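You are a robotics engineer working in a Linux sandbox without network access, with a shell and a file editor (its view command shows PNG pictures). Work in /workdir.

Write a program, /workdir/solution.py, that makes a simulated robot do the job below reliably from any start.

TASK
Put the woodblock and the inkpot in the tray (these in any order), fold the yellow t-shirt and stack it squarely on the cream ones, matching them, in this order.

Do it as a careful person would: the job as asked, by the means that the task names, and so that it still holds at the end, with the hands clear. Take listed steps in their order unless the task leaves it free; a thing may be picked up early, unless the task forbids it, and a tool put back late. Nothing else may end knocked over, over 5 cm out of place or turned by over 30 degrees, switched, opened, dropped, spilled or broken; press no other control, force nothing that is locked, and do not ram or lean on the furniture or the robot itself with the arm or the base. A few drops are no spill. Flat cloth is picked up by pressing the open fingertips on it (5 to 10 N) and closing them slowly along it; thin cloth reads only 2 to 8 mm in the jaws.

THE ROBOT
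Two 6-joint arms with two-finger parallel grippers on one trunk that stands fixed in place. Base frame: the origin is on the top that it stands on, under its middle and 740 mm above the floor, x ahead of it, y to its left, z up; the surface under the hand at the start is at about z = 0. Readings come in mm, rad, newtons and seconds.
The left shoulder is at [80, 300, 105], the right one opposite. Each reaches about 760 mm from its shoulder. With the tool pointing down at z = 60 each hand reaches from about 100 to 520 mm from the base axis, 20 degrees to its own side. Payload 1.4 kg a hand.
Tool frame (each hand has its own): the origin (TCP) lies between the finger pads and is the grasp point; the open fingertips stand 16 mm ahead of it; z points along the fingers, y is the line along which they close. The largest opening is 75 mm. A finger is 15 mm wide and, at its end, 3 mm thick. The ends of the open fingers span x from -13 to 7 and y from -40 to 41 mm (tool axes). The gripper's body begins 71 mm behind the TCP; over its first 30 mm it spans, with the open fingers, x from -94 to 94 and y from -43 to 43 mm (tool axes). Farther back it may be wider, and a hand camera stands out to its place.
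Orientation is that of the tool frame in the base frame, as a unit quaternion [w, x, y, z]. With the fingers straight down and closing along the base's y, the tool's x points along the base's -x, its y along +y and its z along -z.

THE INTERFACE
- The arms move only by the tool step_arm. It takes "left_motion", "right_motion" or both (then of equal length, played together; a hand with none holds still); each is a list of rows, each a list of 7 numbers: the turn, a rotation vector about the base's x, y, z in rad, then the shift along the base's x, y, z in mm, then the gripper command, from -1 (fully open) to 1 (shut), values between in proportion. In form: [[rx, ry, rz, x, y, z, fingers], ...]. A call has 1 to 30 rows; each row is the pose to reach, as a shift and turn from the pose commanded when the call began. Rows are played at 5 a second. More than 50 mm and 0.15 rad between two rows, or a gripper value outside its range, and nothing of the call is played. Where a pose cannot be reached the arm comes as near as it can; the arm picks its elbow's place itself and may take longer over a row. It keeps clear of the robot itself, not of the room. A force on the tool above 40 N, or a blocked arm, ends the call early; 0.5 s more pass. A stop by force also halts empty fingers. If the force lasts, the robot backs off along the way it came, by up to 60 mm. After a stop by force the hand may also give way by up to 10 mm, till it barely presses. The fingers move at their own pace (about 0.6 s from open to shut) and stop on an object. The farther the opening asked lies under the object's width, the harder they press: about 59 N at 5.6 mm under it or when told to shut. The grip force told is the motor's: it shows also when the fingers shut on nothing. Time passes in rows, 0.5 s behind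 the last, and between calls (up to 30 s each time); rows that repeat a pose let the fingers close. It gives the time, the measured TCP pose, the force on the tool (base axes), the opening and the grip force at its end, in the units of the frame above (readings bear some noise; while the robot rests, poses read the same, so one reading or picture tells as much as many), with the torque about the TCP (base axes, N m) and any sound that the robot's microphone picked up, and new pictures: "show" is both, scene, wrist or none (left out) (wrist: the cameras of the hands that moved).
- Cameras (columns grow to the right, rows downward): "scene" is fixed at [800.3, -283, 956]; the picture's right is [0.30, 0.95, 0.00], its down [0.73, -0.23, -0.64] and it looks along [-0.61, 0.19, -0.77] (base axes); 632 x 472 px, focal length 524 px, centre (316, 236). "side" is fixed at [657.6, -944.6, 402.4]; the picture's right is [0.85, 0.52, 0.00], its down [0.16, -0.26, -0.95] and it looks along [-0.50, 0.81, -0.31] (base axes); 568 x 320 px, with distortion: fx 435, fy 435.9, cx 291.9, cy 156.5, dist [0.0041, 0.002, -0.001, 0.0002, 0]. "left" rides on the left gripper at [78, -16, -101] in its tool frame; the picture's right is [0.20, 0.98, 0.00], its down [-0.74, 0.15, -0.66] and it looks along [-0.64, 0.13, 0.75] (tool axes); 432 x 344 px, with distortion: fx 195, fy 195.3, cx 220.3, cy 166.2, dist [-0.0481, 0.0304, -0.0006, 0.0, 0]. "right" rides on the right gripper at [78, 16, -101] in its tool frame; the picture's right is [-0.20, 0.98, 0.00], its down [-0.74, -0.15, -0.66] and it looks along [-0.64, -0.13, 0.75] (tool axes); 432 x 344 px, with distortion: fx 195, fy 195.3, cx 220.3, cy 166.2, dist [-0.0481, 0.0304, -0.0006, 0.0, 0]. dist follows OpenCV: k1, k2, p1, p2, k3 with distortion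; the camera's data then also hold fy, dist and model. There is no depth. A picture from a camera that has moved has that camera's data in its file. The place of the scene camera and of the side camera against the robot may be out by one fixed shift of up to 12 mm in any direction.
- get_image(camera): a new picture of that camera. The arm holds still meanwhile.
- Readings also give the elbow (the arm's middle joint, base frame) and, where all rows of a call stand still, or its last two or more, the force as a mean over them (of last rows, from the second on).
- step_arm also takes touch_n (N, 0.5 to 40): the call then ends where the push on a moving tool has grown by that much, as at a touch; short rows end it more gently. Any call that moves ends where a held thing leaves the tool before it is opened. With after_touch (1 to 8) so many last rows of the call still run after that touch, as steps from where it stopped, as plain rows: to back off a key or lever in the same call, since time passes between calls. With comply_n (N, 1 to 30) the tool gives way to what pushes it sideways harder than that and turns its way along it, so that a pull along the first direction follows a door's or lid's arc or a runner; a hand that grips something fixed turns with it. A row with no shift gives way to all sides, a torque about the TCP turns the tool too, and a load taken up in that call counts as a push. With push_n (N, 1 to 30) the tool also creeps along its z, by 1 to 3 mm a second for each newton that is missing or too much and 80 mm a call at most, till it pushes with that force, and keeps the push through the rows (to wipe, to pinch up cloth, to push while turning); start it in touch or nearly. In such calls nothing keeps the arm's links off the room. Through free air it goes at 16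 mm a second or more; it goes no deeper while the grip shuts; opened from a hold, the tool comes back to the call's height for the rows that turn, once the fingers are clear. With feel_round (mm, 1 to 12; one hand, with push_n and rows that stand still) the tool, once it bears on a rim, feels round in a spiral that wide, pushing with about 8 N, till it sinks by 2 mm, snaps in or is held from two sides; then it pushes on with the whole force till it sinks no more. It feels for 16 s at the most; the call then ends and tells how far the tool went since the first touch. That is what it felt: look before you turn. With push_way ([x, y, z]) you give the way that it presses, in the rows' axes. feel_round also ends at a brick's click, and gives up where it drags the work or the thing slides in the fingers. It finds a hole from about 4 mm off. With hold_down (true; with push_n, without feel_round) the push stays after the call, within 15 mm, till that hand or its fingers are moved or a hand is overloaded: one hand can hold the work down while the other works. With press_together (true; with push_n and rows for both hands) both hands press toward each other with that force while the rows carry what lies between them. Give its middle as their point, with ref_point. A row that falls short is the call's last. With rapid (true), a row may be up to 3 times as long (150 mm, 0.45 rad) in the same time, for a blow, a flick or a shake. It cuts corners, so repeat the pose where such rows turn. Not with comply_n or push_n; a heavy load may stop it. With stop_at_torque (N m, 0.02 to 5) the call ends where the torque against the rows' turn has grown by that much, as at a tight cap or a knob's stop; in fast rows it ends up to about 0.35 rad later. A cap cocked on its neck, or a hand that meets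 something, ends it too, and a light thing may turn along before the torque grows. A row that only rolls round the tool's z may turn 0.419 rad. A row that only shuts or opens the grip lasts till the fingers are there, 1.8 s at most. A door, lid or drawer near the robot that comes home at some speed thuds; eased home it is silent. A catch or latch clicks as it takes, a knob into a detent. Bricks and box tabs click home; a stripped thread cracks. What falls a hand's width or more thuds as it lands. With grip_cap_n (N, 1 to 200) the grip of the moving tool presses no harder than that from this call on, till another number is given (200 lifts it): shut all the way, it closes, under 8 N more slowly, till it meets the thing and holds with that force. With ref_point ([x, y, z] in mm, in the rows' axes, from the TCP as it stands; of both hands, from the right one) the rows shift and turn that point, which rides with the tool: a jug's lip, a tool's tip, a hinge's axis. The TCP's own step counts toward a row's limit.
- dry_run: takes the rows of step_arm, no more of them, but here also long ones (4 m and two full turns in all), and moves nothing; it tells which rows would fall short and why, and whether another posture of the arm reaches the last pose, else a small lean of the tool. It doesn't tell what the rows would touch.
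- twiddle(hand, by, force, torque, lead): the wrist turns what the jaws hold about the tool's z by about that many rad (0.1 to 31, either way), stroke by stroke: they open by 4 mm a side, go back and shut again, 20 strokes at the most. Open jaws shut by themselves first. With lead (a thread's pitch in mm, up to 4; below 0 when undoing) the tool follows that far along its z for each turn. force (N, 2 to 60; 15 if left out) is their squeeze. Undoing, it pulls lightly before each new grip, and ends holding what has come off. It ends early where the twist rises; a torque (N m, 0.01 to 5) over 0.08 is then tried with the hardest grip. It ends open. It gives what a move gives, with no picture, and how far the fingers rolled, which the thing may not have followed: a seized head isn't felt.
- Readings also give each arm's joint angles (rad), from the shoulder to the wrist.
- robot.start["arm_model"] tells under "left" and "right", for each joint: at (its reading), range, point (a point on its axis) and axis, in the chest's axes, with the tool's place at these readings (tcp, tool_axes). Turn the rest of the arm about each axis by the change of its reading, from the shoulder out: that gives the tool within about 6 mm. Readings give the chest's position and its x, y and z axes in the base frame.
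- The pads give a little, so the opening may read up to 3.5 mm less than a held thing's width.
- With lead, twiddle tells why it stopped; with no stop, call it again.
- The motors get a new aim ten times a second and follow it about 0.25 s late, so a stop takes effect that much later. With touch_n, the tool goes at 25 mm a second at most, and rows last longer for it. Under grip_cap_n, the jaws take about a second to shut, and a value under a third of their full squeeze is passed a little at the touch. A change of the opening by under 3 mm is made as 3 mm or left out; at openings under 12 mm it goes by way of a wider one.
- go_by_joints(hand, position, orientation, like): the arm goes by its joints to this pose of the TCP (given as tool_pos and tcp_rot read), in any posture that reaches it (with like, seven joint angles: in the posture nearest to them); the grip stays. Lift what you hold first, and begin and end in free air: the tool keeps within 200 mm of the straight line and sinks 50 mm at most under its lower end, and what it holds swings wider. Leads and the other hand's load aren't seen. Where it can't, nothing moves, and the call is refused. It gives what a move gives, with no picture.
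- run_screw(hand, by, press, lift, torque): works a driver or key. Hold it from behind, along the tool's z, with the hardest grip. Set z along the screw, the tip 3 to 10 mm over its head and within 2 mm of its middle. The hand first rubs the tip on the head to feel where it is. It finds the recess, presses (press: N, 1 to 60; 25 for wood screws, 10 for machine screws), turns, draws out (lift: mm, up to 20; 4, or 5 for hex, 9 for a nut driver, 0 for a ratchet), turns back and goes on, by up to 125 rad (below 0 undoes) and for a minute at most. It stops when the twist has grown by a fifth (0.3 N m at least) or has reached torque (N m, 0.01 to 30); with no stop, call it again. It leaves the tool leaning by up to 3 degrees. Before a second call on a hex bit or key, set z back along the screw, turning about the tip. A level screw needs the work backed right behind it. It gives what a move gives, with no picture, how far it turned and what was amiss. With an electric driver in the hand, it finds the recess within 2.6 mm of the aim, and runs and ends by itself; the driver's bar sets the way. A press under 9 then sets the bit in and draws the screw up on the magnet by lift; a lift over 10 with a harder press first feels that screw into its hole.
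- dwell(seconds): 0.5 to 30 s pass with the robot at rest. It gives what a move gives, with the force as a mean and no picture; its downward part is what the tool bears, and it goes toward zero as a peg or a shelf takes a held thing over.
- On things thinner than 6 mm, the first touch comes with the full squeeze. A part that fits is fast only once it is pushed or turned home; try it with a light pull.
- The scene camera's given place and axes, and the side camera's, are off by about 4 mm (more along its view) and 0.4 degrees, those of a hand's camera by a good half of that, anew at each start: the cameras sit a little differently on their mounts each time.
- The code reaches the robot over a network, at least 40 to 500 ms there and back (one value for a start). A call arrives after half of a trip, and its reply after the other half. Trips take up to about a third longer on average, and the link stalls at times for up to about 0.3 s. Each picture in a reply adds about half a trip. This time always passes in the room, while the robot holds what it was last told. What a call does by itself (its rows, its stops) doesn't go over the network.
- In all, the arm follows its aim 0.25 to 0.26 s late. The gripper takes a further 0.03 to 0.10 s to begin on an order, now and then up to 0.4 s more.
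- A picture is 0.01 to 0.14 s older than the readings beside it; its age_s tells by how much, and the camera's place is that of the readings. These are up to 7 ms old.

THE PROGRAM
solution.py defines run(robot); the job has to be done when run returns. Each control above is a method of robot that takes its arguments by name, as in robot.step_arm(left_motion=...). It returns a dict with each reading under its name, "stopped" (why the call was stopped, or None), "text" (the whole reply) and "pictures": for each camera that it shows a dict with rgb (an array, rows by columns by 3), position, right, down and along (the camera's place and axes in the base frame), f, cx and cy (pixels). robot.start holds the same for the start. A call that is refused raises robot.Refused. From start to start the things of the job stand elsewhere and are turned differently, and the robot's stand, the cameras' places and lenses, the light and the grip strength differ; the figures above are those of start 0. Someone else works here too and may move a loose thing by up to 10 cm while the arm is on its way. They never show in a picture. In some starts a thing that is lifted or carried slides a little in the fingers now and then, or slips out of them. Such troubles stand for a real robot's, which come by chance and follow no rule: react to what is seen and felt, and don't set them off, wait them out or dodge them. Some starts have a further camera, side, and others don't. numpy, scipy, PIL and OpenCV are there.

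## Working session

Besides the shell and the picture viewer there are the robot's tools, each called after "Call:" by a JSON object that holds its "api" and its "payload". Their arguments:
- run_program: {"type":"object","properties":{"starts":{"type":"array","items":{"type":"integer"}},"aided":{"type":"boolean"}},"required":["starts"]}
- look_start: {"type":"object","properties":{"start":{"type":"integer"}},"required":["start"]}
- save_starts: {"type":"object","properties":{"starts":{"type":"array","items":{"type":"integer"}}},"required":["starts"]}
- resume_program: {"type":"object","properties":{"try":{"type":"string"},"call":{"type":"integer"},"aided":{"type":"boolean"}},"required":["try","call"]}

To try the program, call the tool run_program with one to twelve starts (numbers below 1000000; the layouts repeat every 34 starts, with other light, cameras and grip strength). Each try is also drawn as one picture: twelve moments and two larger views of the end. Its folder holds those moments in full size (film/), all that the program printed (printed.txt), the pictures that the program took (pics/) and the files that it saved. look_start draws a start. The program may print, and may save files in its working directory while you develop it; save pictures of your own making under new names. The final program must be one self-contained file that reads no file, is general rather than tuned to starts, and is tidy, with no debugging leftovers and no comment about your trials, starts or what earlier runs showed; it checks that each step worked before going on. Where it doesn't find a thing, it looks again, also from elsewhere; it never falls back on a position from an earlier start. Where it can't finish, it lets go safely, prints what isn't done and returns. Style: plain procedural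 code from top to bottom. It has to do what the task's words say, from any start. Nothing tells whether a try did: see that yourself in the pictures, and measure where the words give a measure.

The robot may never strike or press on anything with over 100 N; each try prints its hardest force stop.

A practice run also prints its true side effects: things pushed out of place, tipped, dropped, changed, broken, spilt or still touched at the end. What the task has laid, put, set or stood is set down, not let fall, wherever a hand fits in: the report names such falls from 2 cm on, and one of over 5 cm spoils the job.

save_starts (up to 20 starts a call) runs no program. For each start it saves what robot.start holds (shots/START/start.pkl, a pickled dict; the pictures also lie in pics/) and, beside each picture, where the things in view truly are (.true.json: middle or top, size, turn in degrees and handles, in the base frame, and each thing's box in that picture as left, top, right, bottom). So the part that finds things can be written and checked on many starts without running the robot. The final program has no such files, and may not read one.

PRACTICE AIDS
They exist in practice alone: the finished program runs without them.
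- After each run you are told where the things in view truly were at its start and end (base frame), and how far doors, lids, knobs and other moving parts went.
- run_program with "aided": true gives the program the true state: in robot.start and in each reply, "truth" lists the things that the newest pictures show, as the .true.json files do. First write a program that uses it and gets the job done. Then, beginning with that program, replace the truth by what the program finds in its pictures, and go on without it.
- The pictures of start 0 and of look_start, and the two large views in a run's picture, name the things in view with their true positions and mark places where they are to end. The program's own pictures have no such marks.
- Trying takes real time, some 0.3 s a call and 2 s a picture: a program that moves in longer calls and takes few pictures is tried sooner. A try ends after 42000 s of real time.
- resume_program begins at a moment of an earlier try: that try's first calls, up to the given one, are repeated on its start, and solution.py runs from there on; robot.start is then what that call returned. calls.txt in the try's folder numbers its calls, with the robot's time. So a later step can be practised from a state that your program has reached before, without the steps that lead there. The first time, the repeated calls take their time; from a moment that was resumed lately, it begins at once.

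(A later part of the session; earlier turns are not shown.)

View /workdir/pics/m.png

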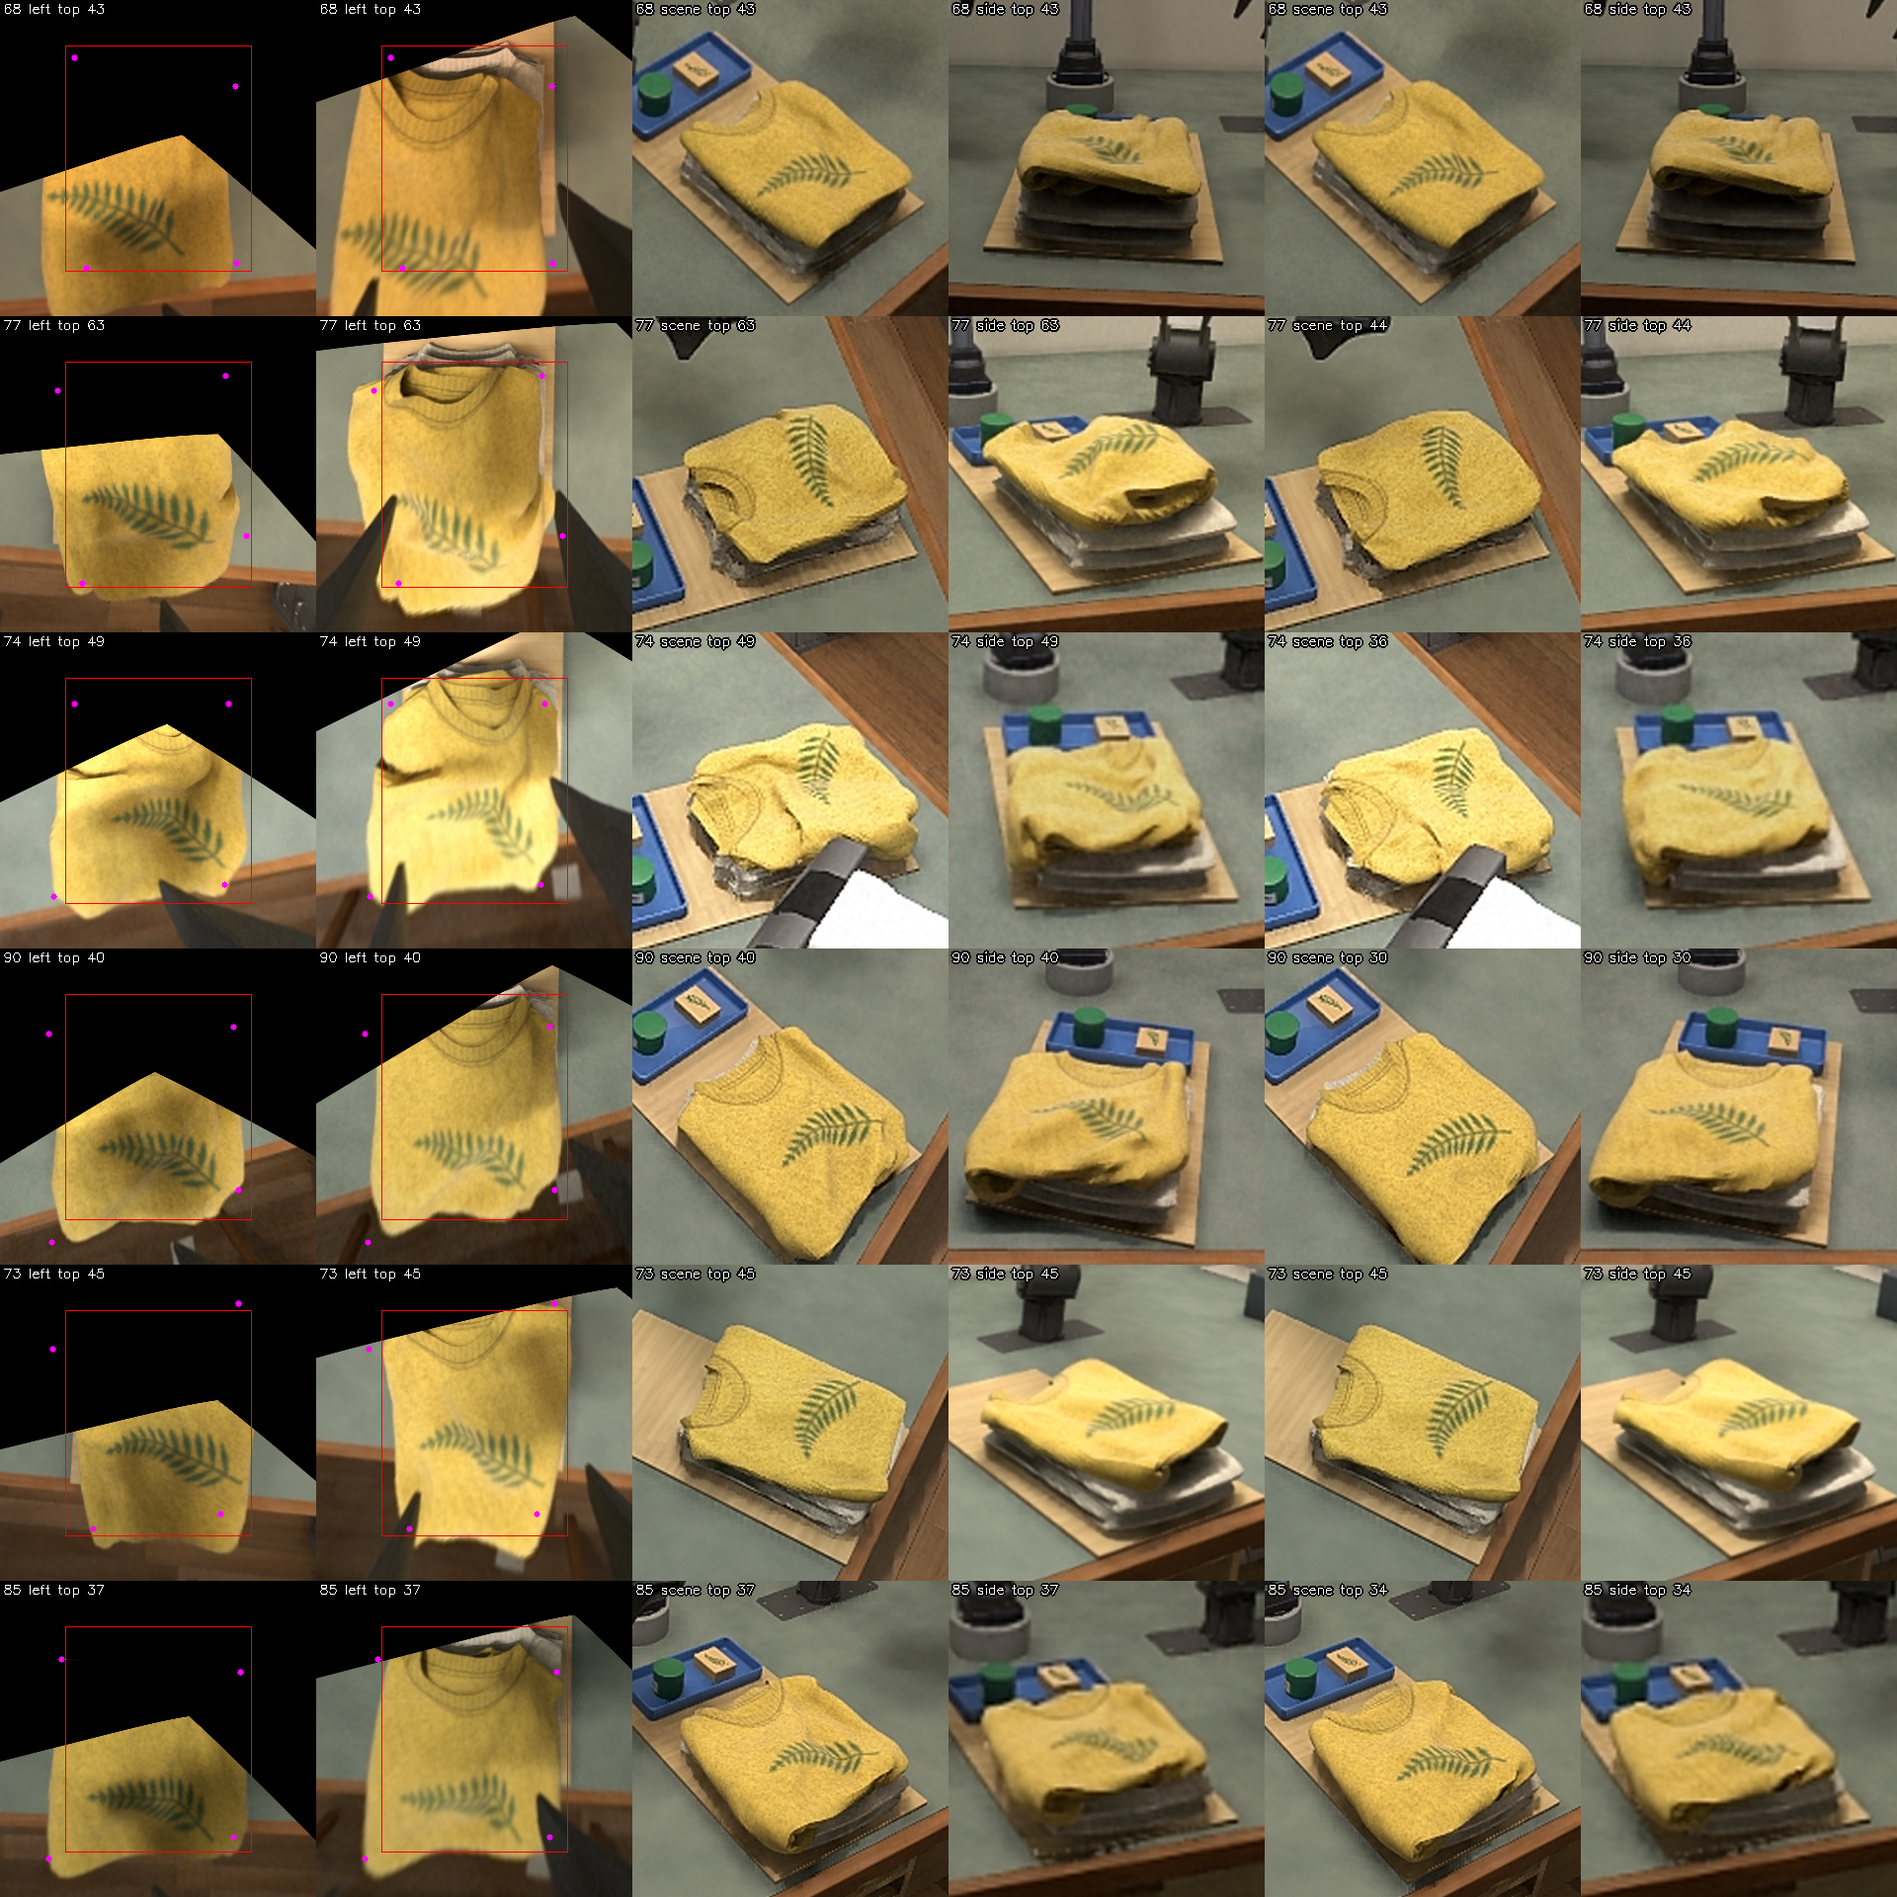

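```bash
cd /workdir; wc -l src/*.py dev/*.py; cat src/a_arms.py
```

```text
   269 src/a_arms.py
   238 src/b_eyes.py
   120 src/c_hands.py
   102 src/d_things.py
   159 src/e_shirt.py
    44 src/f_run.py
   158 dev/b_eyes006.py
   218 dev/cloth.py
    20 dev/ctx.py
    43 dev/fake.py
    19 dev/fin.py
   183 dev/jit.py
    26 dev/kin.py
    84 dev/lab.py
    60 dev/lib0.py
   105 dev/lib1.py
    17 dev/mont.py
    14 dev/moved.py
    11 dev/notes.py
    21 dev/p1.py
    52 dev/p2.py
   157 dev/p_probe006.py
   632 dev/probe006.py
    33 dev/replay.py
    15 dev/sheet.py
   136 dev/sim.py
    43 dev/spy.py
    15 dev/strip.py
    11 dev/t1.py
    12 dev/t2.py
    12 dev/t3.py
    22 dev/t4.py
    18 dev/t5.py
    30 dev/t6.py
    35 dev/t7.py
    13 dev/t8.py
    37 dev/util.py
    18 dev/var.py
    12 dev/wr.py
  3214 total
import cv2
import numpy as np
from scipy.spatial.transform import Rotation

# Lengths are in mm and angles in degrees, in the base frame.
HANDS = ("left", "right")
OTHER = {"left": "right", "right": "left"}
BASE = {"left": np.array([60.0, 300.0, 0.0]), "right": np.array([60.0, -300.0, 0.0])}
DOWN = np.diag([-1.0, 1.0, -1.0])
TIP = 16.0
UPPER_ARM, FOREARM, WRIST, KNEE = 264.0, 252.3, 74.1, 0.24
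WRIST_TO_TIP = np.array([44.0, 0.0, 166.3 + TIP])
LIMITS = np.array([[-2.58, 2.58], [-1.536, 2.059], [0.035, 3.054],
                   [-1.536, 1.536], [-1.536, 1.536], [-2.059, 2.059]])
# Balls that cover a hand (tool axes, from the fingertips) and their radii; the arm's balls follow.
HAND_BALLS = np.array([[-3, 0, -18], [-24, 0, -56], [-20, -30, -98], [-20, 30, -98], [-68, -30, -98], [-68, 30, -98],
                       [-44, 0, -145], [-44, 0, -185], [80, 0, -120], [25, 0, -137]], float)
RADII = np.array([18, 34, 30, 30, 30, 30, 36, 42, 22, 16, 42, 44, 36, 36, 44, 50, 36, 36, 46], float)
LEANS, SWAYS = np.arange(-45.0, 106.0, 5.0), np.arange(-75.0, 76.0, 5.0)

now = {}


class Trouble(Exception):
    """A step has failed in a way that trying again has not mended."""


# ---------------------------------------------------------------- geometry

def wrap(angle):
    return (angle + 180.0) % 360.0 - 180.0


def unit(heading):
    return np.array([np.cos(np.radians(heading)), np.sin(np.radians(heading))])


def heading_of(vector):
    return np.degrees(np.arctan2(vector[1], vector[0]))


def placed(frame, along, across):
    """The point so far along a frame's axis and so far to its left; a frame is (x, y, heading)."""
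    return np.asarray(frame[:2]) + along * unit(frame[2]) + across * unit(frame[2] + 90)


def in_frame(frame, points):
    return (np.asarray(points)[..., :2] - frame[:2]) @ np.array([unit(frame[2]), unit(frame[2] + 90)]).T


def radial(hand, point):
    return heading_of(np.asarray(point[:2]) - BASE[hand][:2])


def attitude(yaw, lean, sway):
    """Tool axes. The fingers close along yaw + 90, lean toward yaw and sway toward yaw + 90."""
    lean, sway = np.broadcast_arrays(np.radians(lean), np.radians(sway))
    tilt = Rotation.from_rotvec(np.stack([sway, -lean, 0 * lean], -1).reshape(-1, 3)).as_matrix()
    turn = Rotation.from_rotvec([0, 0, np.radians(yaw)]).as_matrix()
    return (turn @ tilt @ DOWN).reshape(lean.shape + (3, 3))


# ---------------------------------------------------------------- the arms

def tool_axes(hand):
    return Rotation.from_quat(np.roll(now[hand + "_tcp_rot"], -1)).as_matrix()


def tip_of(hand):
    return np.array(now[hand + "_tool_pos"]) + TIP * tool_axes(hand)[:, 2]


def attitude_of(hand):
    """Yaw, lean and sway of a hand as it stands."""
    axes = tool_axes(hand)
    pivot = np.cross([0, 0, -1], axes[:, 2])
    tilt = pivot * np.arccos(np.clip(-axes[2, 2], -1, 1)) / max(np.linalg.norm(pivot), 1e-9)
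    yaw = heading_of(-Rotation.from_rotvec(-tilt).apply(axes[:, 0]))
    yaw = radial(hand, tip_of(hand)) + wrap(yaw - radial(hand, tip_of(hand)))
    return yaw, -np.degrees(tilt[:2] @ unit(yaw + 90)), np.degrees(tilt[:2] @ unit(yaw))


def arm_shape(hand, tip, axes):
    """For fingertips at tip with any number of attitudes: the strain of each, and the arm's balls."""
    wrist = tip - axes @ WRIST_TO_TIP - BASE[hand]
    swing = np.arctan2(wrist[..., 1], wrist[..., 0])
    c, s = np.cos(swing)[..., None], np.sin(swing)[..., None]
    ahead, aside = c * axes[..., 0, :] + s * axes[..., 1, :], c * axes[..., 1, :] - s * axes[..., 0, :]
    pitch = np.arctan2(ahead[..., 2], axes[..., 2, 2])
    pitch = pitch + 2 * np.pi * (pitch < -1)
    r = np.hypot(wrist[..., 0], wrist[..., 1]) - 20 - WRIST * np.sin(pitch)
    z = wrist[..., 2] - 105 - WRIST * np.cos(pitch)
    span = np.hypot(r, z)
    bend = np.arccos(np.clip((span ** 2 - UPPER_ARM ** 2 - FOREARM ** 2) / (2 * UPPER_ARM * FOREARM), -1, 1))
    lift = np.arctan2(r, z) - np.arctan2(FOREARM * np.sin(bend), UPPER_ARM + FOREARM * np.cos(bend))
    joints = np.stack([swing, lift, bend + KNEE, pitch - lift - bend - KNEE, np.arcsin(np.clip(-aside[..., 2], -1, 1)),
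                       np.arctan2(aside[..., 0], aside[..., 1])], -1)
    margin = np.minimum(joints - LIMITS[:, 0], LIMITS[:, 1] - joints).min(-1)
    elbow = UPPER_ARM * np.stack([np.sin(lift), np.cos(lift)], -1)
    knee = elbow - 55 * np.stack([np.cos(lift + bend + KNEE), -np.sin(lift + bend + KNEE)], -1)
    end = np.stack([r, z], -1)
    motor = end + np.stack([WRIST * np.sin(pitch) - 64 * np.cos(pitch), WRIST * np.cos(pitch) + 64 * np.sin(pitch)], -1)
    links = np.stack([motor, end, (2 * end + knee) / 3, (end + 2 * knee) / 3, knee, elbow, elbow * 0.68, elbow * 0.36,
                      elbow * 0], -2) + [20, 105]
    links = np.stack([c * links[..., 0], s * links[..., 0], links[..., 1]], -1) + BASE[hand]
    balls = np.concatenate([tip + np.einsum("...ij,kj->...ki", axes, HAND_BALLS), links], -2)
    own = gap(balls[..., :10, :], RADII[:10], balls[..., -3:, :], RADII[-3:])
    pole = (np.hypot(balls[..., 0], balls[..., 1]) - RADII).min(-1) - 45
    floor = (balls[..., 2:, 2] - RADII[2:]).min(-1) - 45
    strain = (barrier(margin, 0.16, 0.03) + barrier(UPPER_ARM + FOREARM - span, 32, 6) + barrier(own, 45, 20)
              + barrier(pole, 20, 0) + barrier(floor, 15, -25) + barrier(np.hypot(wrist[..., 0], wrist[..., 1]), 100, 30))
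    return strain, balls


def barrier(value, easy, hard):
    """A cost that is 0 from easy on, 1 at hard, and grows steeply beyond."""
    excess = np.maximum((easy - value) / (easy - hard), 0)
    return excess ** 2 + 10 * np.maximum(excess - 1, 0)


def gap(balls, radii, others, other_radii):
    square = ((balls ** 2).sum(-1)[..., None] + (others ** 2).sum(-1)[..., None, :]
              - 2 * balls @ np.swapaxes(others, -1, -2))
    return (np.sqrt(np.maximum(square, 0)) - radii[:, None] - other_radii).min((-1, -2))


def crowding(balls, others):
    return barrier(gap(balls, RADII, others, RADII), 45, 12)


def balls_of(hand):
    return arm_shape(hand, tip_of(hand), tool_axes(hand))[1]


def grip_options(hand, point, yaws):
    """Level attitudes at a point for these (yaw, cost), the easiest first: (cost, yaw, lean, balls)."""
    leans = np.arange(-30.0, 46.0, 5.0)
    options = []
    for yaw, cost in yaws:
        costs = cost + (leans / 50) ** 2 + ((yaw - radial(hand, point)) / 150) ** 2
        for rise in (35, 0):
            strain, balls = arm_shape(hand, np.add(point, [0, 0, rise]), attitude(yaw, leans, 0))
            costs = costs + strain
        options += zip(costs, [yaw] * len(leans), leans, balls)
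    return sorted(options, key=lambda option: option[0])[:80]


def yaws_for(hand, point, closing, slack):
    """The yaws that close the fingers along this heading, or within slack of it, each with its cost."""
    return [(radial(hand, point) + wrap(closing - 90 + half_turn + off - radial(hand, point)), (off / 25) ** 2)
            for half_turn in (0, 180) for off in np.arange(-slack, slack + 1, 5)]


def best_grips(options):
    """Of each hand's options, those that are easiest together: their cost, the yaws and the leans."""
    lists = list(options.values())
    total = np.array([option[0] for option in lists[0]])
    if len(lists) == 2:
        first, second = (np.array([option[3] for option in each]) for each in lists)
        total = total[:, None] + [option[0] for option in lists[1]] + crowding(first[:, None], second)
    picks = {hand: options[hand][k] for hand, k in zip(options, np.unravel_index(total.argmin(), total.shape))}
    return total.min(), {hand: picks[hand][1] for hand in picks}, {hand: picks[hand][2] for hand in picks}


def easiest_leans(costs, first):
    """The smooth sequence of (lean, sway) from first on that has the least sum of the rows' costs."""
    total = costs[0] + ((LEANS[:, None] - first[0]) ** 2 + (SWAYS - first[1]) ** 2) / 150
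    total[(abs(LEANS[:, None] - first[0]) > 18) | (abs(SWAYS - first[1]) > 18)] += 1e4
    steps = np.arange(-3, 4)
    effort = (steps[:, None] ** 2 + steps ** 2).ravel() / 12
    choices = []
    for cost in costs[1:]:
        near = np.lib.stride_tricks.sliding_window_view(np.pad(total, 3, constant_values=1e9), (7, 7))
        near = near.reshape(total.shape + (49,)) + effort
        choices.append(near.argmin(-1))
        total = near.min(-1) + cost
    cells = [np.unravel_index(total.argmin(), total.shape)]
    for choice in reversed(choices):
        i, j = cells[-1]
        cells.append((i + choice[i, j] // 7 - 3, j + choice[i, j] % 7 - 3))
    return cells[::-1]


def sample_ways(ways, speed):
    """Rows (x, y, z, yaw, opening) through the waypoints, equally many for each hand."""
    rows = {hand: [np.array([*tip_of(hand), attitude_of(hand)[0], now["opening"][hand]])] for hand in ways}
    for k in range(max(len(way) for way in ways.values())):
        goals = {}
        for hand, way in ways.items():
            goals[hand] = rows[hand][-1].copy()
            given = way[min(k, len(way) - 1)]
            goals[hand][:len(given)] = given
        count = max(max(np.linalg.norm(goals[hand][:3] - rows[hand][-1][:3]) / (speed / 5),
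                        abs(goals[hand][3] - rows[hand][-1][3]) / 15, 1) for hand in ways)
        for hand in ways:
            rows[hand] += list(np.linspace(rows[hand][-1], goals[hand], int(np.ceil(count - 0.2)) + 1)[1:])
    return {hand: np.array(rows[hand][1:]) for hand in ways}


def plan(ways, speed, leans):
    """Rows (tip, axes, opening) for each hand, leant so as to reach and to keep clear of the other arm."""
    rows = sample_ways(ways, speed)
    spare = max([np.ceil(max(abs(attitude_of(hand)[1] - lean), abs(attitude_of(hand)[2])) / 15) - len(rows[hand])
                 for hand, lean in leans.items()] + [0])
    axes, costs, balls, chosen = {}, {}, {}, {}
    for hand in ways:
        rows[hand] = np.vstack([rows[hand][:1]] * int(spare) + [rows[hand]])
        wish = ((LEANS[:, None] - leans.get(hand, 0)) ** 2 + SWAYS ** 2) / 90 ** 2
        axes[hand] = np.array([attitude(row[3], LEANS[:, None], SWAYS) for row in rows[hand]])
        strains, balls[hand] = zip(*[arm_shape(hand, row[:3], each) for row, each in zip(rows[hand], axes[hand])])
        costs[hand] = np.array(strains) + wish
        if len(ways) == 2 and not any(now["opening"].values()):
            # Fingers that tilt along the line between the hands twist the cloth that they carry.
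            line = unit(heading_of(rows["left"][-1] - rows["right"][-1]))
            costs[hand] += (axes[hand][..., :2, 2] @ line / 0.7) ** 2
        if hand in leans:
            costs[hand][-1] += 1e3 * (wish > 1e-6)
    count = len(rows[hand])
    taken = {hand: [balls_of(hand)] * count for hand in HANDS if hand not in ways}
    for hand in list(ways) * len(ways):
        crowd = [crowding(mine, others) for mine, others in zip(balls[hand], taken.get(OTHER[hand], []))]
        total = costs[hand] + (np.array(crowd) if crowd else 0)
        chosen[hand] = easiest_leans(total, attitude_of(hand)[1:])
        taken[hand] = [each[cell] for each, cell in zip(balls[hand], chosen[hand])]
        now.setdefault("strain", {})[hand] = [round(float(each[cell]), 1) for each, cell in zip(total, chosen[hand])]
    return {hand: [(row[:3], each[cell], row[4]) for row, each, cell in zip(rows[hand], axes[hand], chosen[hand])]
            for hand in ways}


def play(rows, **options):
    """Runs rows (tip, axes, opening) as shifts from where the hands stand; tells whether they ran through."""
    count = len(next(iter(rows.values())))
    for first in range(0, count, 30):
        call = dict(options)
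        if first + 30 < count:
            call.pop("show", None)
        for hand in rows:
            here, facing = np.array(now[hand + "_tool_pos"]), tool_axes(hand)
            motion = [[*Rotation.from_matrix(axes @ facing.T).as_rotvec(), *(tip - TIP * axes[:, 2] - here),
                       1 - opening / 37.5] for tip, axes, opening in rows[hand][first:first + 30]]
            call[hand + "_motion"] = np.array(motion).tolist()
            now["opening"][hand] = rows[hand][first:first + 30][-1][2]
        if "push_n" not in call and "touch_n" not in call:
            call["rapid"] = True
        now.update({"pictures": {}} | now["robot"].step_arm(**call))
        if now["stopped"] or "out of reach" in now["text"]:
            return False
    return True


def soften(rows):
    """The rows, with more put in wherever a turn between two of them would be too long for the arm."""
    last = {hand: (tip_of(hand), tool_axes(hand)) for hand in rows}
    result = {hand: [] for hand in rows}
    for step in zip(*rows.values()):
        turns = {hand: Rotation.from_matrix(row[1] @ last[hand][1].T).as_rotvec() for hand, row in zip(rows, step)}
        parts = 1 + int(max(np.linalg.norm(turn) for turn in turns.values()) / 0.44)
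        for hand, (tip, axes, opening) in zip(rows, step):
            for share in np.arange(1, parts + 1) / parts:
                result[hand].append((last[hand][0] + share * (tip - last[hand][0]),
                                     Rotation.from_rotvec(share * turns[hand]).as_matrix() @ last[hand][1], opening))
            last[hand] = (tip, axes)
    return result


def move(ways, speed=350, leans=None, wait=0, **options):
    """Takes the fingertips through waypoints (x, y, z[, yaw[, opening]]); a hand in leans ends level with that lean."""
    rows = soften(plan(ways, speed, leans or {}))
    return play({hand: rows[hand] + rows[hand][-1:] * wait for hand in rows}, **options)
```

```bash
cd /workdir; cat src/b_eyes.py
```

```text
# ---------------------------------------------------------------- seeing

CELL = 2.0
CORNER = np.array([0.0, -840.0])
GRID = np.stack(np.meshgrid(np.arange(0, 680, CELL), np.arange(-840, 760, CELL), indexing="ij"), -1)
SQUARE = np.array([[-0.5, -0.5], [0.5, -0.5], [0.5, 0.5], [-0.5, 0.5]])
PILE_TOP, PILE_LENGTH, PILE_WIDTH, TRAY_FLOOR = 48.0, 229.0, 189.0, 10.0
# Each rigid thing's outline in its own frame, and the heights of its foot and its top.
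SHAPES = {"tray": (SQUARE * [85, 180], 6.0, 28.0),
          "pile": (np.array([[-98, -55], [-86, -89], [103, -80], [108, 0], [103, 80], [-86, 89], [-98, 55]], float),
                   PILE_TOP, PILE_TOP),
          "inkpot": (21 * unit(np.arange(0, 360, 20)).T, 0.0, 40.0),
          "woodblock": (SQUARE * [48, 36], 0.0, 20.0)}
# The shirt's upper edge: how far it lies below the neck's points, at these distances from its middle.
EDGE_ACROSS, EDGE_BELOW = [0, 25, 40, 54, 67, 100, 140], [13, 12, 8, 0, 10, 29, 45]


def project(camera, points):
    """Pixels of points, and their depths."""
    rays = np.asarray(points, float) - camera["position"]
    depth = rays @ camera["along"]
    x, y = (rays @ camera[axis] / np.maximum(depth, 1.0) for axis in ("right", "down"))
    x, y = np.clip(x, -3, 3), np.clip(y, -3, 3)
    if camera.get("dist") is not None:
        k1, k2, p1, p2, k3 = camera["dist"]
        r = np.minimum(x * x + y * y, 3.0)
        scale = 1 + r * (k1 + r * (k2 + r * k3))
        x, y = (x * scale + 2 * p1 * x * y + p2 * (r + 2 * x * x), y * scale + p1 * (r + 2 * y * y) + 2 * p2 * x * y)
    pixels = np.stack([camera["f"] * x + camera["cx"], camera.get("fy", camera["f"]) * y + camera["cy"]], -1)
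    return pixels, depth


def at_height(points, z):
    points = np.asarray(points, float)
    return np.concatenate([points, np.broadcast_to(z, points.shape[:-1])[..., None]], -1)


def from_above(camera, image, z, grid=GRID):
    """An image of the camera's, drawn onto a level grid at height z; 0 where the camera does not look."""
    pixels, depth = project(camera, at_height(grid, z))
    pixels = np.where(depth[..., None] > 1, pixels, -9).astype(np.float32)
    return cv2.remap(image.astype(np.float32), pixels[..., 0], pixels[..., 1], cv2.INTER_LINEAR)


def read_map(image, points):
    """The values of a map at points on the table."""
    cells = ((np.asarray(points) - CORNER) / CELL).astype(np.float32)
    flat = cells.reshape(-1, 2)
    flat = np.pad(flat, ((0, -len(flat) % 256), (0, 0))).reshape(-1, 256, 2)
    values = cv2.remap(image.astype(np.float32), flat[..., 1], flat[..., 0], cv2.INTER_LINEAR)
    return values.ravel()[:cells.size // 2].reshape(cells.shape[:-1])


def shadow_of(camera, balls, margin):
    """The pixels that these balls of an arm cover."""
    mask = np.zeros(camera["rgb"].shape[:2], np.uint8)
    pixels, depths = project(camera, balls)
    for pixel, depth, radius in zip(pixels, depths, RADII):
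        if depth > radius:
            cv2.circle(mask, tuple(pixel.astype(int)), int(camera["f"] * (radius + margin) / depth), 1, -1)
    return mask > 0


def own_fingers(camera, hand):
    """The pixels of a hand's camera that show the hand itself."""
    mask = np.zeros(camera["rgb"].shape[:2], np.uint8)
    half = now[hand + "_grip_width"] / 2
    parts = [[(x, side * (half + y), z) for x, y, z in
              ((6, -1, 1), (6, 5, 1), (-13, -1, 1), (-13, 5, 1), (-80, -1, -80), (-80, 27, -80),
               (-2, -1, -80), (-2, 27, -75), (-2, 25, -62))] for side in (-1, 1)]
    parts.append([(x, y, z) for x in (-4, -90) for y in (-58, 58) for z in (-84, -150)])
    for part in parts:
        pixels = project(camera, tip_of(hand) + np.array(part) @ tool_axes(hand).T)[0]
        cv2.fillConvexPoly(mask, cv2.convexHull(pixels.astype(np.int32)), 1)
    return cv2.dilate(mask, np.ones((7, 7), np.uint8)) > 0


def hues(camera):
    """A picture's colours as logarithms: red over green, green over blue, and green."""
    red, green, blue = np.moveaxis(np.log(cv2.GaussianBlur(camera["rgb"].astype(np.float32), (0, 0), 0.7) + 4), 2, 0)
    return np.stack([red - green, green - blue, green], -1)


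def table_hues(camera):
    """The colour of the bare table in this camera, against which all other colours are judged."""
    samples = from_above(camera, hues(camera), 0.0, GRID[50:235:3, 210:720:3]).reshape(-1, 3)
    return np.median(samples[(abs(samples[:, :2] - [-0.03, 0.12]).max(1) < 0.2) & (samples[:, 2] > 4.3)], 0)


def look(name):
    """The newest picture of a camera, with its colours and the pixels that the arms leave free."""
    pictures = now.get("pictures") or {}
    camera = dict(pictures[name] if name in pictures else now["robot"].get_image(camera=name)["pictures"][name])
    camera["position"] = camera["position"] + now["scene shift"] * (name == "scene")
    camera["warm"], camera["golden"], camera["bright"] = np.moveaxis(hues(camera) - now["table"][name], 2, 0)
    covered = [own_fingers(camera, hand) if hand == name else shadow_of(camera, balls_of(hand), 12) for hand in HANDS]
    camera["free"] = ~(covered[0] | covered[1])
    return camera


def likeness(camera, name):
    """+1 where a picture has this thing's colour, -1 where it has another, 0 where something is in the way."""
    warm, golden, bright = camera["warm"], camera["golden"], camera["bright"]
    margins = {"tray": (-golden - 0.24, -warm - 0.05),
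               "pile": ((bright - 0.25) / 2, 0.11 - golden),
               "inkpot": (golden / 2 - warm - 0.12, golden + 0.06, -warm - 0.06),
               "woodblock": ((warm + golden - 0.18) / 2, warm + 0.08, golden - warm + 0.09),
               "shirt": (golden - 0.37, golden - 1.3 * warm - 0.14)}[name]
    score = np.clip(np.min(margins, 0) / 0.06, -1, 1)
    cover = {"tray": "inkpot", "pile": "shirt"}.get(name)
    clear = camera["free"] & (likeness(camera, cover) <= 0) if cover else camera["free"]
    return np.where(clear, score, np.maximum(score, 0) * (name != "pile"))


def fit_shape(camera, score, name, guess, lift):
    """The frame near guess in which a thing's silhouette best covers its colour, and the goodness of that fit."""
    outline, foot, top = SHAPES[name]
    size = np.linalg.norm(outline, axis=1).max()
    cell = size / 70
    steps = np.arange(-130, 131) * cell
    seen = from_above(camera, score, top + lift, guess[:2] + np.stack(np.meshgrid(steps, steps, indexing="ij"), -1))
    eye = np.asarray(camera["position"])
    shrink = (eye[2] - top - lift) / (eye[2] - foot - lift)

    def masks(frame):
        corners = np.array([placed(frame, *corner) for corner in outline])
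        for points in (corners, np.vstack([corners, eye[:2] + shrink * (corners - eye[:2])])):
            cells = np.round(16 * ((points - guess[:2])[:, ::-1] / cell + 130)).astype(np.int32)
            yield cv2.fillConvexPoly(np.zeros(seen.shape, np.uint8), cv2.convexHull(cells), 1, shift=4)

    on_top, on_sides = np.minimum(seen, 0) * 0.7, np.maximum(seen, 0.3 * seen)

    def cover(frame):
        return sum(cv2.mean(values, mask)[0] * cv2.countNonZero(mask)
                   for values, mask in zip((on_top, on_sides), masks(frame)))

    frames = [np.add(guess, [0, 0, turn]) for turn in (range(0, 180, 30) if name == "woodblock" else [0])]
    moves = np.vstack([np.zeros(3), np.eye(3), -np.eye(3)]) * [1, 1, 70 / size * (name != "inkpot")]
    for step in np.repeat([8, 4, 2, 1], 5) * cell:
        frames = [max(frame + step * moves, key=cover) for frame in frames]
        frames = sorted(frames, key=cover)[-1 if step < 5 * cell else 0:]
    face, whole = masks(frames[-1])
    ring = cv2.dilate(whole, np.ones((41, 41))) - cv2.dilate(whole, np.ones((11, 11)))
    return frames[-1], cv2.mean(np.maximum(seen, 0), face)[0] - 2 * cv2.mean(np.maximum(seen, 0), ring)[0]


def find(name, camera, near=(330, 200), within=560, lift=0.0, misses=()):
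    """The frame of a rigid thing that this picture shows near a place, or None; misses were tried in vain."""
    outline, _, top = SHAPES[name]
    score = likeness(camera, name)
    seen = np.maximum(from_above(camera, score, top + lift), 0)
    width = np.ptp(outline, axis=0).mean() / CELL
    response = cv2.blur(seen, (int(width),) * 2) - cv2.blur(seen, (int(2.5 * width),) * 2)
    response[np.linalg.norm(GRID - near[:2], axis=-1) > within] = 0
    fits = [(None, 0.35 if name == "tray" else 0.55)]
    for _ in range(3):
        peak = np.unravel_index(response.argmax(), response.shape)
        if response[peak] > 0.2:
            frame, goodness = fit_shape(camera, score, name, np.append(GRID[peak], 0), lift)
            fits.append((frame, goodness - 0.2 * sum(np.linalg.norm(frame[:2] - miss[:2]) < 40 for miss in misses)))
        response[np.linalg.norm(GRID - GRID[peak], axis=-1) < 1.2 * width * CELL] = 0
    now.setdefault("fits", []).append((name, [round(fit[1], 2) for fit in fits[1:]]))
    return max(fits, key=lambda fit: fit[1])[0]


def outline_of(mask):
    """Points along the border of the largest patch of a map."""
    contours = cv2.findContours(mask.astype(np.uint8), cv2.RETR_EXTERNAL, cv2.CHAIN_APPROX_NONE)[0]
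    return CORNER + CELL * max(contours, key=cv2.contourArea)[:, 0, ::-1] if contours else np.zeros((0, 2))


def shirt_map(camera, z):
    """The yellow shirt from above: +1 on it (its print too), -1 beside it, 0 where that is not seen."""
    seen = from_above(camera, likeness(camera, "shirt"), z)
    patch = np.zeros(seen.shape, np.uint8)
    outline = outline_of(cv2.morphologyEx((seen > 0.1).astype(np.uint8), cv2.MORPH_OPEN, np.ones((3, 3))))
    if len(outline) > 50:
        cv2.fillPoly(patch, [((outline - CORNER) / CELL)[:, ::-1].astype(np.int32)], 1)
    core, near = cv2.erode(patch, np.ones((3, 3))) > 0, cv2.dilate(patch, np.ones((5, 5))) > 0
    return np.where(core, 1, np.where(near, seen, -abs(seen))).astype(np.float32)


def distance_to_edge(shirt):
    """Signed distance to the shirt's edge, positive outside."""
    inside = (shirt > 0).astype(np.uint8)
    return CELL * (cv2.distanceTransform(1 - inside, cv2.DIST_L2, 5) - cv2.distanceTransform(inside, cv2.DIST_L2, 5)
                   + inside - 0.5)


def find_collar(shirt, guess, doubt):
    """The misfit and the frame of the shirt's upper edge (between the neck's points, down the body) near a guess."""
    across = np.arange(-132.0, 133.0, 6.0)
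    line = np.stack([np.interp(abs(across), EDGE_ACROSS, EDGE_BELOW), across], -1)
    weights = np.interp(abs(across), [70, 132], [1, 0.5])
    # The back of the neck may lie lower than it does on a flat shirt.
    leeway = np.interp(abs(across), [20, 50], [0.3, 1])
    distance = distance_to_edge(shirt)

    def misfit(frames):
        along = unit(frames[:, 2]).T[:, None]
        points = frames[:, None, :2] + line[:, :1] * along + line[:, 1:] * along[..., ::-1] * [-1, 1]
        beyond, outside = read_map(shirt, points - 9 * along), read_map(distance, points)
        errors = np.where(abs(beyond) < 0.05, 3, np.minimum(np.maximum(-outside, outside * leeway), 9))
        return (errors + 4 * (beyond > 0.5)) @ weights / weights.sum()

    steps = np.stack(np.meshgrid(*[np.linspace(-1, 1, 25)] * 3), -1).reshape(-1, 3)
    frames = guess + steps * doubt
    for spread in (0.12, 0.02):
        costs = misfit(frames) + 0.6 * (((frames - guess) / doubt) ** 2).sum(1)
        frames = frames[costs.argmin()] + steps[::7] * spread * doubt
    return misfit(frames).min(), frames[misfit(frames).argmin()]


def edge_along(shirt, start, heading, length):
    """How far from start, going along heading, the shirt is first seen; nan where its edge is hidden."""
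    steps = np.arange(0.0, length)
    values = read_map(shirt, start + steps[:, None] * unit(heading))
    first = np.argmax(values > 0.1)
    return steps[first] - 0.5 if first > 4 and values[first - 4] < -0.3 else np.nan


def end_of(shirt, heading, radius, near=None):
    """The middle of the cloth within radius of the shirt's farthest point along heading, or None."""
    points = GRID[shirt > 0]
    if near is not None:
        points = points[np.linalg.norm(points - near[:2], axis=1) < 70]
    if len(points) < 100:
        return None
    tip = points[np.argsort(points @ unit(heading))[-6:]].mean(0)
    return points[np.linalg.norm(points - tip, axis=1) < radius].mean(0)


def inside_edge(shirt, point, inward, inset):
    """The point so far inside the shirt's edge, on the line through a point near it; that point if no edge is seen."""
    depth = edge_along(shirt, point - (inset + 25) * unit(inward), inward, 50)
    return point if np.isnan(depth) else point + (depth - 25) * unit(inward)
```

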